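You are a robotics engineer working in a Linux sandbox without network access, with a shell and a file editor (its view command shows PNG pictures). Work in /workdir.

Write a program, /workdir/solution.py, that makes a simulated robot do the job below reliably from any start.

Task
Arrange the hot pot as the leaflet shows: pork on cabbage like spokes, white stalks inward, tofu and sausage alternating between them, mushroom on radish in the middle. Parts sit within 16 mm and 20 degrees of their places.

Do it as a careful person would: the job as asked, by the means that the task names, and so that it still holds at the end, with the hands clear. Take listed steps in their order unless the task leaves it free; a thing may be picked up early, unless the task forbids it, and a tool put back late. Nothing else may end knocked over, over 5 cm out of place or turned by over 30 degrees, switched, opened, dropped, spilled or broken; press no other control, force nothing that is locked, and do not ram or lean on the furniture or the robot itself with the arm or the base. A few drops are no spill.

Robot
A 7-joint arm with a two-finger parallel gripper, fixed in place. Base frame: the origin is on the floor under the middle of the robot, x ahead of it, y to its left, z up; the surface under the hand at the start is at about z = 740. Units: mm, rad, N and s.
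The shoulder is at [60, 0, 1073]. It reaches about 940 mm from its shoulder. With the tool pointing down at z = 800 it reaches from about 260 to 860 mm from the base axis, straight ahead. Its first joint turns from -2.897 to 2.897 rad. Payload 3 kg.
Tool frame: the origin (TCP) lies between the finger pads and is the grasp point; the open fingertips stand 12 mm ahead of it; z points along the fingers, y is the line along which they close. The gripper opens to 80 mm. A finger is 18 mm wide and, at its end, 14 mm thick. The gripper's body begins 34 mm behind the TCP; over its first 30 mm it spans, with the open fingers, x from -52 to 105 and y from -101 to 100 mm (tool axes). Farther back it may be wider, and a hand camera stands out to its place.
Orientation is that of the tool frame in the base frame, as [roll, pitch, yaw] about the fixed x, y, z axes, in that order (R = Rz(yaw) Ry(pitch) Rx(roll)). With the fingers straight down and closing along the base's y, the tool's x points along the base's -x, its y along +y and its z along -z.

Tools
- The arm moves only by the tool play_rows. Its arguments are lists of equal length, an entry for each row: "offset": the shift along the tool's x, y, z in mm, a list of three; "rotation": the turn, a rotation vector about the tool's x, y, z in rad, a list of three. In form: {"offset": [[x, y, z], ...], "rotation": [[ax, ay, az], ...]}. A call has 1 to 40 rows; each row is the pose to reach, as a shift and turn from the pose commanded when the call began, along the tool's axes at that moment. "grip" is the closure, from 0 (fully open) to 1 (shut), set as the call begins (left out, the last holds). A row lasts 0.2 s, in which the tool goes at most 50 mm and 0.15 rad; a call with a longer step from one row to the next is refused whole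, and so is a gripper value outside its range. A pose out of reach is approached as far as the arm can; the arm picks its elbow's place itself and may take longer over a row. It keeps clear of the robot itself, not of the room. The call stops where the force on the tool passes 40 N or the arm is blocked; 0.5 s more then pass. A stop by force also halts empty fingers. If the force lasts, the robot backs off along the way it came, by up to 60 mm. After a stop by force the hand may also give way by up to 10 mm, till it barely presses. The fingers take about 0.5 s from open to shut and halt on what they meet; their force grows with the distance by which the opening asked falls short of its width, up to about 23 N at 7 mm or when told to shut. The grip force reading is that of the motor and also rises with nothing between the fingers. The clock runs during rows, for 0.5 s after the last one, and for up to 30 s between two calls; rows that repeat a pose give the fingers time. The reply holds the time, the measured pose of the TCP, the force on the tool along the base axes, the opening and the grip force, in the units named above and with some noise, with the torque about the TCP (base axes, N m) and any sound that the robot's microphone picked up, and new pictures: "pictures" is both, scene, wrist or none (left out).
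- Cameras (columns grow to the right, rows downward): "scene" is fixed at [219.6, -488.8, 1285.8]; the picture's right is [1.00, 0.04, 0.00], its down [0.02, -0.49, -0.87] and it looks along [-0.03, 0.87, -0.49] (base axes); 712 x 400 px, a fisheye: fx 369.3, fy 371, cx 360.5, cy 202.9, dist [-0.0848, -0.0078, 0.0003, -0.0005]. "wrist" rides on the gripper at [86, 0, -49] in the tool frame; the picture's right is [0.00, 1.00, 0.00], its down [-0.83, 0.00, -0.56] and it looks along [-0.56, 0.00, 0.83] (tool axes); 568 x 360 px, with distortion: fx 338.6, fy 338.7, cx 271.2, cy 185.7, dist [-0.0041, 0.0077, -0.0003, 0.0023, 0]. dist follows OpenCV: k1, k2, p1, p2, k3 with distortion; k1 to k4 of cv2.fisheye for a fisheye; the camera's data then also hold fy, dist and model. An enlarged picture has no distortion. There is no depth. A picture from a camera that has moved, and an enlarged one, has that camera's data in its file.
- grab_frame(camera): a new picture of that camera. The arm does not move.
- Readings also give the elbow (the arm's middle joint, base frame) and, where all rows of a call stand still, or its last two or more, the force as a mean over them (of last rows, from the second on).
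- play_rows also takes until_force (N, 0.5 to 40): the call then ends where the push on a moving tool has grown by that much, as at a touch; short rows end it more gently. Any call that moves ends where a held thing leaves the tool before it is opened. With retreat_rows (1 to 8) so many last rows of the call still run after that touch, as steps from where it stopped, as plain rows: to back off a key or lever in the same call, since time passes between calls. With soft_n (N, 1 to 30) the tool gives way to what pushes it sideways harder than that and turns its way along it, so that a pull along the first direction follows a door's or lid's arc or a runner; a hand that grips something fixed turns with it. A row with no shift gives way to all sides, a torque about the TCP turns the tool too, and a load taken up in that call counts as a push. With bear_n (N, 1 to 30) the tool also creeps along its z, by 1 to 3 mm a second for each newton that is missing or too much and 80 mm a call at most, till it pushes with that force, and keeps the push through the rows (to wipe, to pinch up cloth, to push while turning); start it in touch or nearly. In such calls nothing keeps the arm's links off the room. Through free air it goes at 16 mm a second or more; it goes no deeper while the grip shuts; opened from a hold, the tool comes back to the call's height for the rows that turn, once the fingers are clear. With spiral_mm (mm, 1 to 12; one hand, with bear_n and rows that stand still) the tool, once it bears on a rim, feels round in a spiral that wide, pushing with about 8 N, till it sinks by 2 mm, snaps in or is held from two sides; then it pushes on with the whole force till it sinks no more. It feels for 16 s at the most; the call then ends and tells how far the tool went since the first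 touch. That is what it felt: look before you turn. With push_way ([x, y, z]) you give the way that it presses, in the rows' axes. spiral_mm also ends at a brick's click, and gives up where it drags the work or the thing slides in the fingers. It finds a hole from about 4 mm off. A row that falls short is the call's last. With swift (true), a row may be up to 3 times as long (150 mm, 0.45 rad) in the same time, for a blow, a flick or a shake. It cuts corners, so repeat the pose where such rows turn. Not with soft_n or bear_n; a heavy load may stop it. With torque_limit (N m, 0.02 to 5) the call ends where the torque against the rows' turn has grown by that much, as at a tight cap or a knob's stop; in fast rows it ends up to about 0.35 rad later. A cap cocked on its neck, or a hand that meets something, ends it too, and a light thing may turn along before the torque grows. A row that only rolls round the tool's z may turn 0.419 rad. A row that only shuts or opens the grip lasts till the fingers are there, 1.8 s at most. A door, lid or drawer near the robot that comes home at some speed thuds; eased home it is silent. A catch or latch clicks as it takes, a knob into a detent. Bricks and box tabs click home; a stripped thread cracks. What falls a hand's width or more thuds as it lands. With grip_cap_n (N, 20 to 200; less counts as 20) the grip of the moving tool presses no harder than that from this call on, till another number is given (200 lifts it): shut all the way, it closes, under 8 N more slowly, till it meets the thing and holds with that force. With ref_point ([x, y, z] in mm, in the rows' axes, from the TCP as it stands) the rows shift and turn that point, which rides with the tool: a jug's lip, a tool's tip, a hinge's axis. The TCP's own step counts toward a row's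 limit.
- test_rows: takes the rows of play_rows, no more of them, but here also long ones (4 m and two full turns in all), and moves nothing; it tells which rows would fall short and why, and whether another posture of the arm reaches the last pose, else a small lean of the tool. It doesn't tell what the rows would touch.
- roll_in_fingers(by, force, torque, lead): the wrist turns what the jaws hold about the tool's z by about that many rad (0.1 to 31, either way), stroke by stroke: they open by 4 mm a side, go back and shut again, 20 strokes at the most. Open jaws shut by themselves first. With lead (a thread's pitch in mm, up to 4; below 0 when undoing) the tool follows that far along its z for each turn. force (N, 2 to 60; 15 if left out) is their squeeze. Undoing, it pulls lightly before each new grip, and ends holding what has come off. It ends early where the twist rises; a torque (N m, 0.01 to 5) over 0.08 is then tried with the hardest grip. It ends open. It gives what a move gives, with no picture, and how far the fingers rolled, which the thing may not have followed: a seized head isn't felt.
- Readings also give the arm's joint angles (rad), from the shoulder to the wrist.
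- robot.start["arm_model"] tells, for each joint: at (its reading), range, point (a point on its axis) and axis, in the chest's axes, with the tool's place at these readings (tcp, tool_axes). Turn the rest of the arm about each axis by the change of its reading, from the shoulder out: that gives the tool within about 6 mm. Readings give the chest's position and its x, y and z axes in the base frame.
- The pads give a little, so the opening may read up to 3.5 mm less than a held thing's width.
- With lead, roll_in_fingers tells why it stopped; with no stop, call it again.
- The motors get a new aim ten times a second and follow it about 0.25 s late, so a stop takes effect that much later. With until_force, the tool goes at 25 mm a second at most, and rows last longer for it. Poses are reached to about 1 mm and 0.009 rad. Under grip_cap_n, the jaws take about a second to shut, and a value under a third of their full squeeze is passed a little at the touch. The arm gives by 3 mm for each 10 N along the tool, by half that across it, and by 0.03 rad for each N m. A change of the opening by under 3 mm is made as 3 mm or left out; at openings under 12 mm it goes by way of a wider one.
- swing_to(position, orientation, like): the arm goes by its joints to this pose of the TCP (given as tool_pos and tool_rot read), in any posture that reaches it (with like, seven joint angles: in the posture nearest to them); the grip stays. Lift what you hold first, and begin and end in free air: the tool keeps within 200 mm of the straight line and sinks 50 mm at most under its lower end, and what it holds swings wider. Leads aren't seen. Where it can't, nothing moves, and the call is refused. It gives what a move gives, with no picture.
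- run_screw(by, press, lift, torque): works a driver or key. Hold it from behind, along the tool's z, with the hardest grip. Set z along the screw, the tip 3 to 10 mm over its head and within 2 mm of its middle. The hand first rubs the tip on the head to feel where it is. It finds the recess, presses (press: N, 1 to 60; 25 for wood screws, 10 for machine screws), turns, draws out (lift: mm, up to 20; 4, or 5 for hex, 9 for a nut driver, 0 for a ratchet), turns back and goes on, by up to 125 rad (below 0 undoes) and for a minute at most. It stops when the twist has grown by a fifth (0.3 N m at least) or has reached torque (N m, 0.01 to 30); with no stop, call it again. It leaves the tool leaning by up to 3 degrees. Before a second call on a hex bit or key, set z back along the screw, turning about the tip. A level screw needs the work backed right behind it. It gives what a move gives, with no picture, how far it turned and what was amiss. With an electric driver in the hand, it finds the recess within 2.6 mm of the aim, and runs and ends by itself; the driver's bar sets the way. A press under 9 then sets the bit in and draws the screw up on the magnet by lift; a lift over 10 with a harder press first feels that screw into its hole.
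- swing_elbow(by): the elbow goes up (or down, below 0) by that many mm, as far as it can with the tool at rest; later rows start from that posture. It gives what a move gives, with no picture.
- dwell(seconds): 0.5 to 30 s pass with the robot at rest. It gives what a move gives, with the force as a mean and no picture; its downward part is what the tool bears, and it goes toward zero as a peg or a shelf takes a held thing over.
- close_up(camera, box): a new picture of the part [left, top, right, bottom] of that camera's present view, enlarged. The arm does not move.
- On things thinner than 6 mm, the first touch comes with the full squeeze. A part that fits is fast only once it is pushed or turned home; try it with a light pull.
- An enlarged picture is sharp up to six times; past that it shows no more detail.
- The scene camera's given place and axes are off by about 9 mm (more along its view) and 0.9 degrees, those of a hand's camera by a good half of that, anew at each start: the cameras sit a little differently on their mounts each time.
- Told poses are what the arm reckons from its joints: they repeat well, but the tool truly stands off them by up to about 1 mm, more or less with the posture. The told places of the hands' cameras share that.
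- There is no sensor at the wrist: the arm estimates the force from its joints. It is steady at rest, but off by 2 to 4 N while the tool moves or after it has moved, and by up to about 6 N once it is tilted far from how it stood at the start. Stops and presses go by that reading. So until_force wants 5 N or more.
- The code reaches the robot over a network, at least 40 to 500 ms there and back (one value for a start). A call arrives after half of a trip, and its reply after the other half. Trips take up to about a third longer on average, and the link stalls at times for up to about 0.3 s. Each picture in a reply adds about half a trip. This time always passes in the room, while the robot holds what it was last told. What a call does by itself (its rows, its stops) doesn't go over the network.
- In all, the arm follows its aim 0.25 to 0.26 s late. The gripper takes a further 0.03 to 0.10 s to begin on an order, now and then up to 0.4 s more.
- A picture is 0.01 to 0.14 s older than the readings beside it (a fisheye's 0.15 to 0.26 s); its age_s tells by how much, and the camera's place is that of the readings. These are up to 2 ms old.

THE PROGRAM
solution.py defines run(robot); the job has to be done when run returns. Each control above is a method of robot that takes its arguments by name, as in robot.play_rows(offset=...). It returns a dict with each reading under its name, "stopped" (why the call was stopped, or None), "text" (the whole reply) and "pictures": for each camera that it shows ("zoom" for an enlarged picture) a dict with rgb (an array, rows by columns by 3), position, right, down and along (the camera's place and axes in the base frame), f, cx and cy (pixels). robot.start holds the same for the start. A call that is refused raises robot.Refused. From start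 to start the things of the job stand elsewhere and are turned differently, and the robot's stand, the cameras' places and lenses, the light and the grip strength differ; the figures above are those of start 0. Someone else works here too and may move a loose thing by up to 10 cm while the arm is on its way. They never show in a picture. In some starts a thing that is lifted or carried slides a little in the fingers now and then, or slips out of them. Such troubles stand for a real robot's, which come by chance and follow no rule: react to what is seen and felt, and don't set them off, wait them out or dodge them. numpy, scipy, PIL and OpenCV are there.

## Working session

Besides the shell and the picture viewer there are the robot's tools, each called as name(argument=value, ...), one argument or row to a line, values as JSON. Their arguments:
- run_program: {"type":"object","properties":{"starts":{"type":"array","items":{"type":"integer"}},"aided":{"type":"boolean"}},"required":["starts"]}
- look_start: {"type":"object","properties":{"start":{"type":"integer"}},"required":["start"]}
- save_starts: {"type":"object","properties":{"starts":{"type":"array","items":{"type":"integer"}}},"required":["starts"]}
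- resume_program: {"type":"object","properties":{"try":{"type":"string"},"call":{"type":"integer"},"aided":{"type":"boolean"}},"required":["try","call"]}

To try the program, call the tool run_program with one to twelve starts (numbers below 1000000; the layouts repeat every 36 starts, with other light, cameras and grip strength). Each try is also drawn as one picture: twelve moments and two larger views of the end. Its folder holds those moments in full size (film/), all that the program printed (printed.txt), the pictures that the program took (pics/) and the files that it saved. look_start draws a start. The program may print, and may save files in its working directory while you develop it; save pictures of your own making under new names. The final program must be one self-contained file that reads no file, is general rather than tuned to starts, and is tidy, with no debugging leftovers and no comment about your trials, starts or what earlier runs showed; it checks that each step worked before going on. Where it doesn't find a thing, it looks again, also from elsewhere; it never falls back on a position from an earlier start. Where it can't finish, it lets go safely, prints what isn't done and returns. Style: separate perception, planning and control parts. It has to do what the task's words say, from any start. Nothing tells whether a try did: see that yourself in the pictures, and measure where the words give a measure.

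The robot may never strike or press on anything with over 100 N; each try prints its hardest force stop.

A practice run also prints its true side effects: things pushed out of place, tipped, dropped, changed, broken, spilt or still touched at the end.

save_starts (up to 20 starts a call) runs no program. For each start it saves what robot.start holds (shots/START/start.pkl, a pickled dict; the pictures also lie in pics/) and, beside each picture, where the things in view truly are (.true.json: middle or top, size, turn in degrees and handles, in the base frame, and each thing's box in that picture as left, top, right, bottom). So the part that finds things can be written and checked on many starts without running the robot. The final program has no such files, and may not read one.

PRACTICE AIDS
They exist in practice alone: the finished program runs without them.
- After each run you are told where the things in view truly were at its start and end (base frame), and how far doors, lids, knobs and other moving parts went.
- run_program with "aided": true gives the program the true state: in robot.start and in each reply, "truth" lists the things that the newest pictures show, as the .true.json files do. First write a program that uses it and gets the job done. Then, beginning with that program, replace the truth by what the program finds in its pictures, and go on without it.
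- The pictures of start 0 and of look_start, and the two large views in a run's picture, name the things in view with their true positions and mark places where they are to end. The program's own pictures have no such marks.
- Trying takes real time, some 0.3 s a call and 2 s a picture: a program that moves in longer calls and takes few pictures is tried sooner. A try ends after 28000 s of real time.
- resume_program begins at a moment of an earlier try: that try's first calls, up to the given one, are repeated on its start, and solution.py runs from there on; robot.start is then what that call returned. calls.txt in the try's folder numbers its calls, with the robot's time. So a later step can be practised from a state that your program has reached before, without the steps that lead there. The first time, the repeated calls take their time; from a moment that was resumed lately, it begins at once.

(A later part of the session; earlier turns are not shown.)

```bash
cd /workdir; ls runs | tail -30; wc -l src/*; cat dev/lg.sh; cat dev/build.sh
```

```text
016_start0
016_start4
016_start5
016_start6
017_start4
018_start6
019_start10
019_start11
019_start12
019_start9
020_start11
020_start9
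021_start11
021_start8
021_start9
022_start11
022_start8
022_start9
023_start39
023_start42
023_start43
023_start49
023_start50
023_start51
023_start52
023_start53
023_start54
023_start55
023_start56
023_start57
   239 src/a_head.py
   215 src/b_view.py
   312 src/c_scene.py
   270 src/d_find.py
   407 src/e_plan.py
   132 src/f_control.py
   380 src/g_job.py
  1955 total
#!/bin/bash
# lg.sh run from to : compact log
awk -v a=${2:-0} -v b=${3:-99999} '$1+0>=a && $1+0<=b' /workdir/runs/$1/log.txt | grep -v "fingers \|  down\|elbow" | sed 's/ play 7.5 0.2//; s/degrees //; s/ call .*//; s/; the commanded.*//; s/  */ /g' | awk '/no move/{n++; next} {if(n) printf "   nomove x%d\n", n; n=0; print}' | cut -c1-${W:-150}
#!/bin/bash
cd /workdir; cat src/*.py > solution.py; [ "$1" = final ] || cat dev/wrap.py >> solution.py; python3 -c "import ast;ast.parse(open('solution.py').read())"; python3 -m pyflakes solution.py 2>/dev/null | head; wc -l solution.py
```

```bash
cd /workdir; cat src/a_head.py src/b_view.py src/c_scene.py
```

```text
"""Arranges a hot pot as its leaflet shows, working from the wrist camera alone.

The file has five parts: what is known beforehand, perception, planning, control and the job itself.
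Lengths are in mm, angles in rad, and poses are 4 x 4 matrices in the base frame.
"""
import contextlib
import functools
import itertools
from collections import Counter
from dataclasses import dataclass, replace

import cv2
import numpy as np
from scipy import ndimage
from scipy.spatial import ConvexHull
from scipy.spatial.transform import Rotation


# ======================================================================================================
# Geometry
# ======================================================================================================

UP = np.array([0.0, 0.0, 1.0])


def turn(vector):
    return Rotation.from_rotvec(vector).as_matrix()


def spin(angle):
    return turn(np.multiply.outer(angle, UP))


def pose_of(position=(0, 0, 0), rotation=np.eye(3)):
    position, rotation = np.asarray(position, float), np.asarray(rotation, float)
    pose = np.zeros(np.broadcast_shapes(position.shape[:-1], rotation.shape[:-2]) + (4, 4))
    pose[..., :3, :3], pose[..., :3, 3], pose[..., 3, 3] = rotation, position, 1
    return pose


def apply(pose, points):
    return np.asarray(points, float) @ np.swapaxes(pose[..., :3, :3], -1, -2) + pose[..., None, :3, 3]


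def shifted(pose, offset):
    return pose_of(pose[..., :3, 3] + offset, pose[..., :3, :3])


def raised(pose, z, way=UP):
    return shifted(pose, way * np.maximum(z - pose[..., 2, 3:], 0) / way[..., 2:])


def wrapped(angle, period=2 * np.pi):
    return (angle + period / 2) % period - period / 2


def heading(pose):
    return np.arctan2(pose[..., 1, 0], pose[..., 0, 0])


def unit(vectors):
    return vectors / np.maximum(np.linalg.norm(vectors, axis=-1, keepdims=True), 1e-9)


def apart(a, b):
    """The distance between two points, seen from above."""
    return np.linalg.norm(a[..., :2] - b[..., :2], axis=-1)


def angle_between(a, b):
    return np.arctan2(np.linalg.norm(np.cross(a, b), axis=-1), np.sum(a * b, axis=-1))


def circle(radius, count):
    angles = np.arange(count) * 2 * np.pi / count
    return radius * np.column_stack([np.cos(angles), np.sin(angles)])


def rectangle(left, right, half_width, step):
    corners = np.array([(left, -half_width), (right, -half_width), (right, half_width), (left, half_width)], float)
    return np.vstack([np.linspace(a, b, int(np.ceil(apart(a, b) / step)), endpoint=False)
                      for a, b in zip(corners, np.roll(corners, -1, axis=0))])


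def mirrored(half_outline):
    return [(x, side * y) for x, y in half_outline for side in (1, -1)]


def layers(*outlines_at_heights):
    return np.array([(x, y, z) for outline, z in outlines_at_heights for x, y in outline], float)


class Solid:
    """A convex body, given by its corners. Its edges are kept as short segments."""

    def __init__(self, corners, step=4.0):
        self.corners = np.asarray(corners, float)
        self.size = np.ptp(self.corners, axis=0)
        self.radius = np.linalg.norm(self.corners, axis=1).max()
        hull = ConvexHull(self.corners)
        self.planes, face_of = np.unique(hull.equations.round(5) + 0.0, axis=0, return_inverse=True)
        middles, spans, sides = [], [], []
        for triangle, neighbours in enumerate(hull.neighbors):
            for opposite, other in enumerate(neighbours):
                if face_of[triangle] < face_of[other]:
                    a, b = self.corners[np.delete(hull.simplices[triangle], opposite)]
                    count = int(np.ceil(np.linalg.norm(b - a) / step))
                    middles += [a + (b - a) * (k + 0.5) / count for k in range(count)]
                    spans += [(b - a) / count] * count
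                    sides += [(face_of[triangle], face_of[other])] * count
        self.middles, self.spans, self.sides = np.array(middles), np.array(spans), np.array(sides)
        self.sharp = angle_between(*self.planes[self.sides.T, :3]) > 1.0
        upper = self.planes[self.planes[:, 2] > 0.5]
        spread = (np.outer(np.arange(90), (0.7549, 0.5698)) % 1 - 0.5) * self.size[:2] * 0.9
        top = np.column_stack([spread, (-(spread @ upper[:, :2].T + upper[:, 3]) / upper[:, 2]).min(axis=1, initial=999)])
        self.top = top[self.distance(np.eye(4), top * (1.1, 1.1, 0)) < 0]

    @classmethod
    def prism(cls, outline, height, step=4.0):
        return cls(layers((outline, -height / 2), (outline, height / 2)), step)

    @classmethod
    def box(cls, x, y, z, step=4.0):
        return cls.prism(mirrored([(-x / 2, y / 2), (x / 2, y / 2)]), z, step)

    def depth(self, rotations):
        """How far the body's lowest point lies under its middle."""
        return -(rotations[..., 2, :3] @ self.corners.T).min(axis=-1)

    def distance(self, pose, points):
        """How far the points are outside the body at this pose, at the least; negative inside."""
        normals = self.planes[:, :3] @ pose[:3, :3].T
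        return (points @ normals.T + (self.planes[:, 3] - normals @ pose[:3, 3])).max(axis=-1)


# ======================================================================================================
# What is known beforehand: the things, the leaflet's plan and the hand
# ======================================================================================================

TABLE_Z = 740.0
POT_RADIUS, POT_RIM_Z = 148.9, 791.0
POT_FLOOR_RADIUS, POT_FLOOR_Z = 134.5, 746.0
HANDLE_LINE = np.array([(155, 33, 787), (171, 29, 787), (176, 23, 787), (176, 0, 787)], float)
HANDLE = Solid(layers(*[(mirrored([(147, 39), (181, 33)]), z) for z in (42, 52)]))
BOARD, BOARD_COLOURS = Solid.box(235, 300, 12, step=10), ("brown", "teal")
LEAFLET = Solid(layers((mirrored([(-210, 96), (210, 96)]), 0), (mirrored([(-210, 1), (210, 1)]), 265)), step=12)


@dataclass(frozen=True, eq=False)
class Kind:
    name: str
    solid: Solid
    count: int
    symmetry: int      # like positions in a full turn about its own z; 0 for round things
    least: float       # the least quality of a fit that is believed
    grips: tuple       # for a grip along each of its axes: openings that hold it unharmed, the gentlest first
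    taper: float = 0   # how much wider it gets with each mm along its x
    blends: str = ""   # the surface that it is hard to see on


CABBAGE = Kind("cabbage", Solid.prism(mirrored(
    [(-39, 9), (-35, 14), (-28, 16.5), (-10, 18.7), (24, 21), (33, 18), (39, 10)]), 16),
    6, 1, 0.55, ((), (34.5,), ()), taper=0.125)
PORK = Kind("pork", Solid.prism(mirrored(
    [(-30.7, 8), (-29.2, 13), (-24, 15.3), (24, 15.3), (29.2, 13), (30.7, 8)]), 12),
    6, 1, 0.5, ((57, 55.5), (31, 30), ()), blends="brown")
TOFU = Kind("tofu", Solid.box(31.2, 31.2, 24), 3, 4, 0.55, ((29,), (29,), (22,)), blends="wood")
SAUSAGE = Kind("sausage", Solid.prism(circle(16.2, 20), 20, step=6),
               3, 0, 0.45, ((29.3,), (29.3,), (17.7,)), blends="brown")
RADISH = Kind("radish", Solid.prism(circle(28, 24), 18, step=8), 1, 0, 0.52, ((51.5,), (51.5,), (15.5,)))
MUSHROOM = Kind("mushroom", Solid(layers(
    (circle(20, 16), -9.5), (circle(22, 16), -4), (circle(17.5, 16), 4), (circle(8, 16), 9)), step=9),
    1, 0, 0.33, ((37.3,), (37.3,), ()), blends="brown")
KINDS = (CABBAGE, PORK, RADISH, MUSHROOM, TOFU, SAUSAGE)


@dataclass(frozen=True, eq=False)
class Place:
    """Where the leaflet wants a piece: so far from the pot's middle, so many degrees from a handle."""
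    kind: Kind
    radius: float
    degrees: float
    base: "Place" = None

    def pose(self, pot):
        floor = POT_FLOOR_Z - TABLE_Z + (self.base.kind.solid.size[2] if self.base else 0)
        return (pot @ pose_of(rotation=spin(np.radians(self.degrees)))
                @ pose_of((self.radius, 0, floor + self.kind.solid.size[2] / 2)))

    def __str__(self):
        return f"{self.kind.name} at {self.degrees} degrees" if self.radius else f"{self.kind.name} in the middle"


# The leaflet's steps in their order. Within a step, the places farthest from where the pieces lie come first.
MIDDLE = Place(RADISH, 0, 0)
SPOKES = [Place(CABBAGE, 87, degrees) for degrees in (0, 300, 60, 240, 120, 180)]
PLACES = [MIDDLE, *SPOKES,
          *[Place(SAUSAGE, 105, degrees) for degrees in (210, 90, 330)],
          *[Place(TOFU, 105, degrees) for degrees in (150, 270, 30)],
          Place(MUSHROOM, 0, 0, MIDDLE), *[Place(PORK, 83, spoke.degrees, spoke) for spoke in SPOKES[::-1]]]

# Colours as (redness, blueness, log brightness) against the counter's wood, each with its spread.
COLOURS = {
    "wood": [((0.0, 0.0, -0.05), (0.1, 0.09, 0.22)), ((-0.1, -0.1, -0.65), (0.14, 0.14, 0.35))],
    "teal": [((-1.4, 0.84, -0.4), (0.2, 0.16, 0.25)), ((-1.25, 0.65, -1.1), (0.25, 0.22, 0.4))],
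    "brown": [((0.25, 0.06, -0.8), (0.14, 0.14, 0.25)), ((0.35, -0.1, -1.3), (0.16, 0.15, 0.25))],
    "pot": [((-0.71, 0.6, -0.75), (0.13, 0.11, 0.22)), ((-0.45, 0.38, -1.45), (0.2, 0.15, 0.3))],
    "cabbage": [((-0.3, 0.35, 0.05), (0.15, 0.18, 0.18)), ((-0.5, -0.35, 0.0), (0.16, 0.2, 0.25)),
                ((-0.95, -0.7, -0.1), (0.22, 0.25, 0.3)), ((-0.95, -0.5, -0.9), (0.25, 0.3, 0.35))],
    "pork": [((-0.05, 0.26, -0.05), (0.12, 0.09, 0.22)), ((0.26, 0.2, -0.25), (0.13, 0.1, 0.2)),
             ((0.6, 0.15, -0.4), (0.15, 0.1, 0.25)), ((0.6, -0.35, -0.9), (0.22, 0.2, 0.3))],
    "tofu": [((-0.26, 0.3, 0.0), (0.09, 0.09, 0.2)), ((-0.5, 0.2, -0.6), (0.18, 0.11, 0.3))],
    "sausage": [((0.12, 0.45, -0.8), (0.22, 0.14, 0.3)), ((0.3, 0.1, -1.5), (0.22, 0.18, 0.3))],
    "radish": [((-0.35, 0.62, 0.17), (0.14, 0.18, 0.15)), ((-0.5, 0.1, -0.45), (0.15, 0.2, 0.3))],
    "mushroom": [((0.75, -0.15, -1.0), (0.17, 0.16, 0.25)), ((1.0, -0.42, -1.55), (0.17, 0.16, 0.3))],
}
SURFACES = ("wood", "teal", "brown", "pot")

# Corners of one finger's two parts, in the tool frame with the jaws shut.
FINGER_PARTS = (layers((itertools.product((-7, 7), (0, 15)), 11.5), (itertools.product((-9, 9), (0, 15.5)), 7),
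                       (itertools.product((-9, 9), (0, 16)), -8)),
                layers((itertools.product((-10, 10), (1, 17)), -7), (itertools.product((-11, 11), (3, 32)), -34)))
# Points of the open finger that the camera sees innermost and topmost.
FINGER_MARKS = np.array([(-7, 40, 10), (7.4, 47, 10)])
# Points on one finger, on its pad and on the rest of the hand and wrist, for keeping them clear of things.
FINGER = layers(*[((rectangle(-1, 1, 1, 0.7) + (0, 1)) * (wide, thick / 2), z)
                  for z, wide, thick in [(12, 8, 14), (8, 9, 15), (3, 9, 15), (-2, 9, 15), (-7, 9, 15),
                                         (-12, 10, 19), (-17, 10, 22), (-23, 11, 26), (-29, 11, 28)]])
PAD = np.array([(x, 0, z) for x in np.linspace(-7, 7, 5) for z in np.linspace(-6, 11, 12)])
HAND = layers((rectangle(-20, 20, 101, 6), -34), (rectangle(-25, 25, 101, 30), -112),
              *[(mirrored(itertools.product((-23, 23), (55, 101))), z) for z in range(-41, -100, -7)],
              (rectangle(75, 110, 24, 6), -50), (rectangle(25, 112, 24, 12), -90),
              *[(mirrored([(111, 24)]), z) for z in range(-56, -90, -6)],
              (rectangle(-52, -30, 16, 6), -43), (rectangle(-52, -30, 16, 12), -87),
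              *[(mirrored([(-52, 16)]), z) for z in range(-49, -87, -6)],
              (circle(88, 12), -130), (circle(55, 8), -160), (circle(55, 8), -190), (circle(55, 8), -250))
CAMERA_PLACE, CAMERA_SLANT = np.array([86.0, 0.0, -49.0]), 0.596
SHOULDER = np.array([60.0, 0.0, 1073.0])
WRIST_BACK, WRIST_OFFSET, WRIST_MIDDLE = 207.0, 88.0, np.pi / 4


# ======================================================================================================
# Perception
# ======================================================================================================

def ramp(value, low, high):
    return np.clip((value - low) / (high - low), 0, 1)


def blur(image, sigma):
    return cv2.GaussianBlur(image, (0, 0), sigma)


def gradient(image):
    return cv2.Sobel(image, cv2.CV_32F, 1, 0, scale=1 / 8), cv2.Sobel(image, cv2.CV_32F, 0, 1, scale=1 / 8)


def tool_pose(reading):
    return pose_of(reading["tool_pos"], Rotation.from_euler("xyz", reading["tool_rot"]).as_matrix())


class View:
    """An undistorted wrist picture, with the pose of the camera and of the tool."""

    def __init__(self, picture, tool, gap):
        self.lens = np.array([[picture["f"], 0, picture["cx"]],
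                              [0, picture.get("fy", picture["f"]), picture["cy"]], [0, 0, 1]])
        self.rgb = np.ascontiguousarray(picture["rgb"])
        self.valid = np.ones(self.rgb.shape[:2], np.uint8)
        if picture.get("dist") is not None:
            maps = cv2.initUndistortRectifyMap(self.lens, np.array(picture["dist"], float), None, self.lens,
                                               self.valid.shape[::-1], cv2.CV_32FC1)
            self.rgb = cv2.remap(self.rgb, *maps, cv2.INTER_CUBIC, borderMode=cv2.BORDER_REPLICATE)
            self.valid = cv2.remap(self.valid, *maps, cv2.INTER_NEAREST)
        axes = np.column_stack([picture["right"], picture["down"], picture["along"]])
        self.told = self.camera = pose_of(apply(tool, [CAMERA_PLACE])[0], Rotation.from_matrix(axes).as_matrix())
        self.tool, self.gap = tool, gap
        self.shares = None

    @property
    def eye(self):
        return self.camera[:3, 3]

    def correct(self, mount):
        self.camera = self.told @ pose_of(mount[:3], turn(mount[3:6]))

    def project(self, points):
        image = (points - self.eye) @ self.camera[:3, :3] @ self.lens.T
        return image[..., :2] / np.maximum(image[..., 2:], 1e-3)

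    def onto_plane(self, pixels, z):
        rays = np.column_stack([pixels, np.ones(len(pixels))]) @ np.linalg.inv(self.lens).T @ self.camera[:3, :3].T
        return self.eye[:2] + rays[:, :2] * (z - self.eye[2]) / np.minimum(rays[:, 2:], -1e-3)

    def sample(self, image, points):
        """The image's values where a 2-D array of points appears; 0 outside the picture."""
        pixels = np.clip(self.project(points), -1e4, 1e4).astype(np.float32)
        return cv2.remap(image, pixels[..., 0], pixels[..., 1], cv2.INTER_LINEAR)

    def covered_by(self, corners, margin=0):
        """The mask of the pixels that a convex body with these corners covers."""
        depth = (corners - self.eye) @ self.camera[:3, 2] - 10
        cuts = [a + (b - a) * da / (da - db) for a, da in zip(corners, depth) if da > 0
                for b, db in zip(corners, depth) if db <= 0]
        mask = np.zeros_like(self.valid)
        if (depth > 0).any():
            outline = cv2.convexHull(self.project(np.vstack([corners[depth > 0], *cuts])).round().astype(np.int32))
            cv2.fillConvexPoly(mask, outline, 1)
            if margin:
                cv2.polylines(mask, [outline], True, 1, 2 * margin)
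        return mask > 0

    def mask(self, corners, margin):
        self.valid[self.covered_by(corners, margin)] = 0
< truncated lines 315-466 >
...nt = 0
    alarms: int = 0
    times_aside: int = 0
    times_drawn: int = 0
    times_stuck: int = 0

    @property
    def centre(self):
        return self.pose[:3, 3]

    @property
    def tilt(self):
        return angle_between(self.pose[:3, 2], UP)

    @property
    def lie(self):
        """The turn that takes the piece from upright to the face that it lies on."""
        sides = ON_SIDE @ spin(np.arange(20) * np.pi / 10)[::5 if self.kind.symmetry else 1]
        return sides[(sides[:, 2] @ self.pose[2, :3]).argmax()] if self.tilt > 1 else np.eye(3)

    @property
    def on_edge(self):
        """Whether it stands on a narrow side, and is of a kind that can't be carried like that."""
        return self.tilt > 1 and not self.kind.grips[2]

    def gap_to(self, other):
        return self.kind.solid.distance(self.pose, apply(other.pose, other.kind.solid.middles)).min()

    def moved(self, shift):
        return replace(self, pose=shifted(self.pose, shift))


class Scene:
    """Where everything is. The pot's frame stands on the counter: x along the handles, y away from the robot."""

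    def __init__(self, pot, borders):
        self.pot, self.counter, self.borders = pot, pot, borders
        self.boards, self.leaflet, self.pieces = [], None, []
        self.doubted = []
        self.lost_at = pot[:3, 3]

    def move_pot(self, pot):
        """Takes a new pose of the pot. If it has moved, so has what lies in it."""
        if apart(pot[:3, 3], self.pot[:3, 3]) > 4 or angle_between(pot[:3, 0], self.pot[:3, 0]) > 0.05:
            for piece in filter(self.in_pot, self.pieces):
                piece.pose = pot @ np.linalg.inv(self.pot) @ piece.pose
        self.pot = pot

    def in_pot(self, piece):
        return apart(piece.centre, self.pot[:3, 3]) < POT_RADIUS

    def besides(self, piece):
        return [other for other in self.pieces if other is not piece]

    def lacking(self, kind):
        """How many pieces of a kind are still to be found. A faint one that can't be taken may not be a real one."""
        real = [piece for piece in self.pieces if piece.setbacks < 5 or piece.quality > kind.least + 0.25]
        return max(kind.count - sum(piece.kind is kind for piece in real), 0)

    @property
    def incomplete(self):
        return any(map(self.lacking, KINDS))

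    def forget(self, piece):
        self.pieces.remove(piece)
        self.lost_at = piece.centre

    def doubt(self, piece):
        piece.seen_closely = False
        self.doubted.append(piece)

    def lying_on(self, piece):
        above = apply(piece.pose, piece.kind.solid.top) + 5 * UP
        return [other for other in self.besides(piece) if other.centre[2] > piece.centre[2] + 5
                and other.kind.solid.distance(other.pose, above).min() < 0]

    def fixtures(self):
        return [(HANDLE, self.pot), (HANDLE, self.pot @ pose_of(rotation=spin(np.pi))), (LEAFLET, self.leaflet),
                *[(BOARD, board) for board in self.boards]]

    def handles(self):
        return apply(self.pot, [(165, 0, 0), (-165, 0, 0)])

    def pot_panels(self):
        """The pot's wall as flat panels, each with two corners at the rim between two at the foot."""
        foot = apply(self.pot, layers((circle(POT_FLOOR_RADIUS + 2, 36), 0)))
        rim = apply(self.pot, layers((circle(POT_RADIUS, 36), POT_RIM_Z - TABLE_Z)))
        return np.stack([foot, rim, np.roll(rim, 1, axis=0), np.roll(foot, 1, axis=0)], axis=1)

    def inside_counter(self, points):
        return np.min([offset - points @ normal for normal, offset in self.borders.values()], axis=0)

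    def pot_distance(self, points):
        radius, z = np.linalg.norm(points[..., :2] - self.pot[:2, 3], axis=-1), points[..., 2]
        foot = np.array([POT_FLOOR_RADIUS + 2, POT_FLOOR_Z - 2])
        wall = np.array([POT_RADIUS - 1.5, POT_RIM_Z - 2]) - foot
        share = np.clip(((radius - foot[0]) * wall[0] + (z - foot[1]) * wall[1]) / (wall @ wall), 0, 1)
        to_wall = np.hypot(radius - foot[0] - share * wall[0], z - foot[1] - share * wall[1]) - 2
        return np.minimum(to_wall, np.maximum(z - POT_FLOOR_Z, radius - foot[0]))

    def distance(self, points, pieces=(), horizon=30):
        """How far each point is from the nearest thing, if that is within the horizon; negative inside it."""
        flat = points.reshape(-1, 3)
        low, high = flat.min(axis=0) - horizon, flat.max(axis=0) + horizon
        normal, offset = self.borders["wall"]
        nearest = np.minimum(self.pot_distance(points), points[..., 2] - TABLE_Z)
        nearest = np.minimum(np.minimum(nearest, offset - points @ normal), horizon)
        for solid, pose in self.fixtures() + [(piece.kind.solid, piece.pose) for piece in pieces]:
            corners = apply(pose, solid.corners)
            first, last = corners.min(axis=0), corners.max(axis=0)
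            if (first < high).all() and (last > low).all():
                near = ((points > first - horizon) & (points < last + horizon)).all(axis=-1)
                nearest[near] = np.minimum(nearest[near], solid.distance(pose, points[near]))
        return nearest

    def floor_under(self, point, pieces):
        """The height of whatever lies under a point."""
        column = np.array([(*point[:2], z) for z in np.arange(TABLE_Z, TABLE_Z + 45)])
        return column[self.distance(column, pieces) <= 0.1, 2].max()

    def lowered(self, piece, pose):
        """The pose that a piece comes to when it is let go in another."""
        rest = self.floor_under(pose[:3, 3], self.besides(piece)) + piece.kind.solid.depth(pose)
        return shifted(pose, UP * min(rest + 1 - pose[2, 3], 0))

    def unrest(self, solid, poses, pieces):
        """By how many mm each pose sinks into other things, and by how many it lacks support on some side."""
        points = apply(poses, solid.middles)
        gaps = self.distance(points, pieces, horizon=10)
        outward = (points[..., :2] - poses[:, None, :2, 3]) @ circle(1, 8).T
        support = np.where(outward > -2, gaps[..., None], 10).min(axis=1).max(axis=1)
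        return np.maximum(-gaps.min(axis=1), 0), np.maximum(support, 0)


def plan_grid(frame, x_range, y_range, z, grain):
    x, y = np.meshgrid(np.arange(*x_range, grain), np.arange(*y_range, grain))
    return np.dstack([np.dstack([x, y]) @ frame[:2, :2].T + frame[:2, 3], np.full(x.shape, float(z))])


def merged(views, images, points, masks=None):
    """The mean of the views' images at these points, steep near views counting most, and the weight of it."""
    total = weight = 0
    for view, image, mask in zip(views, images, masks or [view.valid for view in views]):
        ray = view.eye - points
        share = view.sample(np.float32(mask), points) * (ray[..., 2] * 400 / (ray ** 2).sum(axis=-1)) ** 4
        total, weight = total + share * view.sample(np.float32(image), points), weight + share
    return np.float32(total / (weight + 1e-9)), weight


def spot_pot(view):
    """The middle of the pot, as a dark disc on the bright counter, or None."""
    points = plan_grid(pose_of(view.eye), (-700, 700), (-700, 700), POT_RIM_Z, 4)
    grey = view.rgb.mean(axis=2)
    seen = view.sample(np.float32(view.valid), points)
    bright = view.sample(np.float32(ramp(grey / np.percentile(grey, 90), 0.45, 0.7)), points) * seen
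    radius = np.hypot(*np.mgrid[-45:46, -45:46]) * 4
    means, shares = [], []
    for low, high in ((POT_RADIUS + 4, POT_RADIUS + 22), (POT_RADIUS - 22, POT_RADIUS - 4)):
        ring = np.float32((low < radius) & (radius < high))
        shares.append(cv2.filter2D(seen, -1, ring / ring.sum()))
        means.append(cv2.filter2D(bright, -1, ring / ring.sum()) / (shares[-1] + 1e-3))
    score = (means[0] - means[1]) * ramp(np.minimum(*shares), 0.2, 0.6)
    return points.reshape(-1, 3)[score.argmax(), :2] if score.max() > 0.5 else None


def rim_pixels(view, centre, width):
    """The pixels where the dark pot ends, sought within this width of the expected rim."""
    radii = POT_RADIUS + np.arange(-width - 4, width + 4.1, 0.25)
    flat = centre + circle(1, 180)[:, None] * radii[:, None]
    points = np.dstack([flat, np.full(flat.shape[:2], POT_RIM_Z)])
    rise = ndimage.gaussian_filter1d(view.sample(view.rgb.astype(np.float32).mean(axis=2), points), 4, order=1)
    rows, peak = np.arange(len(rise)), rise[:, 16:-16].argmax(axis=1) + 16
    seen = (view.sample(view.valid, points) > 0).all(axis=1)
    good = seen & (rise[rows, peak] > 2) & (peak > 16) & (peak < len(radii) - 17)
    return view.project(points[rows, peak][good])


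def rim_misses(view, pixels, centre):
    return np.linalg.norm(view.onto_plane(pixels, POT_RIM_Z) - centre, axis=1) - POT_RADIUS


def finger_marks(views):
    """The innermost column and the top row of each open fingertip in the picture."""
    still = np.percentile([view.rgb.mean(axis=2) for view in views], 80, axis=0)
    top, half = len(still) * 2 // 3, still.shape[1] * 2
    still = cv2.resize(still[top:], None, fx=4, fy=4)
    labels = ndimage.label(still < 0.55 * np.percentile(still, 2) + 0.45 * np.median(still))[0]
    marks = []
    for side, part in ((-1, labels[:, :half]), (1, labels[:, half:])):
        rows, columns = np.nonzero(labels == np.bincount(part.ravel(), minlength=2)[1:].argmax() + 1)
        middle = columns[rows <= rows.min() + 6].mean()
        marks += [side * (side * columns).min() - side / 2, rows[abs(columns - middle) < 10].min(initial=rows.max()) - 0.5]
    return (np.array(marks) + 0.5) / 4 - 0.5 + [0, top, 0, top]


def robust_steps(misses, values, guess, spread, scale, rounds=5):
    """Gauss-Newton steps on misses(values) -> (outlier-prone, trusted), with a prior around the guess."""
    for _ in range(rounds):
        loose, firm = misses(values)
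        now = np.concatenate([loose, firm])
        slopes = np.column_stack([(np.concatenate(misses(values + step)) - now) / step.sum()
                                  for step in np.diag(np.minimum(spread, 10) / 100)])
        weights = np.concatenate([1 / 16 / (1 + (loose / scale) ** 2), np.ones(len(firm))])
        values = values - np.linalg.solve(slopes.T @ (slopes * weights[:, None]) + np.diag(spread ** -2.0),
                                          slopes.T @ (weights * now) + (values - guess) / spread ** 2)
    return values


def calibrate(views, others, centre):
    """How the camera truly sits on the hand, from the fingertips and from the pot's rim seen from all round.

    Returns that correction and the pot's middle, or None if the views do not agree."""
    marks = finger_marks(views + others)
    points = apply(views[0].tool, np.vstack([FINGER_MARKS * (1, -1, 1), FINGER_MARKS]))

    def misses(x):
        for view in views:
            view.correct(x)
        return (np.concatenate([rim_misses(view, pixels, x[6:]) for view, pixels in zip(views, rims)]),
                views[0].project(points)[[0, 1, 2, 3], [0, 1, 0, 1]] - marks)

    values = guess = np.concatenate([np.zeros(6), centre])
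    for width, scale in ((18, 4), (7, 1), (4, 0.5), (3, 0.4)):
        for view in views:
            view.correct(values)
        rims = [rim_pixels(view, values[6:], width) for view in views]
        values = robust_steps(misses, values, guess, np.array([6, 6, 8, 0.009, 0.009, 0.009, 1e3, 1e3]), scale)
    rim, fingers = misses(values)
    if (abs(rim) < 1).sum() < 70 * len(views) or abs(fingers).max() > 3:
        return None
    return values[:6], values[6:]


def pot_pose(views, palette, centre):
    """The pot's frame, from its golden handles."""
    line = np.vstack([np.linspace(a, b, 8) for a, b in zip(HANDLE_LINE, HANDLE_LINE[1:])])
    line = np.vstack([line * (x, y, 1) for x in (1, -1) for y in (1, -1)])
    yaws = np.arctan2(centre[1], centre[0]) + np.radians(np.arange(-180, 0, 0.5))
    points = apply(pose_of([*centre, 0], spin(yaws)), line)
    score = 0
    for view in views:
        red, blue = palette.features(view.rgb.astype(np.float32))
        gold = np.float32(ramp(-blue, 0.25, 0.7) * ramp(red, -0.5, -0.2) * view.valid)
        score = score + view.sample(blur(gold, 1.5), points).mean(axis=1)
    return pose_of([*centre, TABLE_Z], spin(yaws[ndimage.gaussian_filter1d(score, 3, mode="wrap").argmax()]))


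def find_border(views, pot, angle, offsets, span):
    """The straight line where the counter's wood ends, in the given direction from the pot."""
    woods = [likeness(v, "wood") * 0.5 + ramp(v.rgb[..., 1] / np.percentile(v.rgb[..., 1], 90), 0.3, 0.7) * 0.5
             for v in views]
    best = (-np.inf, None)
    for skew in np.radians(np.arange(-9, 10)):
        frame = pot @ pose_of(rotation=spin(angle + skew))
        wood, weight = merged(views, woods, plan_grid(frame, offsets, span, TABLE_Z, 3))
        seen = np.minimum(weight[:, :-3], weight[:, 3:]) > 0.01
        drop = ((wood[:, :-3] - wood[:, 3:]) * seen).mean(axis=0)
        offset = offsets[0] + 3 * drop.argmax() + 4.5
        best = max(best, (drop.max(), (frame[:3, 0], frame[:3, 0] @ frame[:3, 3] + offset)), key=lambda b: b[0])
    return best[1]


def fit_upright(solid, views, chances, guess, spread, rng):
    """The pose of a large thing that stands on the counter."""
    patches = [Patch(view, chance, view.valid, guess[:3, 3], solid.radius + 90, 2.0)
               for view, chance in zip(views, chances)]

    def poses(x):
        return guess @ pose_of(x * (1, 1, 0), spin(x[..., 2]))

    def score(x):
        return sum(patch.match(solid, poses(x))[0] for patch in patches)

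    starts = rng.uniform(-1, 1, (400, 3)) * spread
    return poses(evolve(score, starts[np.argsort(-score(starts))[:30]], 25, rng)[0])


def facing_views(views, point, count):
    return sorted(views, key=lambda view: angle_between(point - view.eye, view.camera[:3, 2]))[:count]


def find_borders(views, pot):
    return {"wall": find_border(views, pot, 0, (500, 760), (-200, 300)),
            "front": find_border(views, pot, -np.pi / 2, (165, 360), (-500, 500)),
            "end": find_border(views, pot, np.pi, (500, 760), (-300, 200))}


def find_board(views, scene, colour, rng):
    points = plan_grid(scene.counter, (-700, 700), (-300, 300), TABLE_Z + BOARD.size[2], 4)
    chances = [likeness(view, colour) + (colour == "brown") * likeness(view, "sausage") for view in views]
    image = merged(views, chances, points)[0] * (scene.inside_counter(points) > 0)
    middle = points.reshape(-1, 3)[cv2.blur(image, tuple((BOARD.size[:2] / 4).astype(int))).argmax()]
    near = [views.index(view) for view in facing_views(views, middle, 3)]
    guess = pose_of(middle - UP * BOARD.size[2] / 2, scene.counter[:3, :3])
    return fit_upright(BOARD, [views[k] for k in near], [chances[k] for k in near], guess, (20, 20, 0.25), rng)


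def find_leaflet(views, scene, rng):
    guess = scene.counter @ pose_of((0, 315, 0))
    near = facing_views(views, guess[:3, 3], 5)
    return fit_upright(LEAFLET, near, [1 - likeness(view, "wood") for view in near], guess, (80, 60, 0.3), rng)
```

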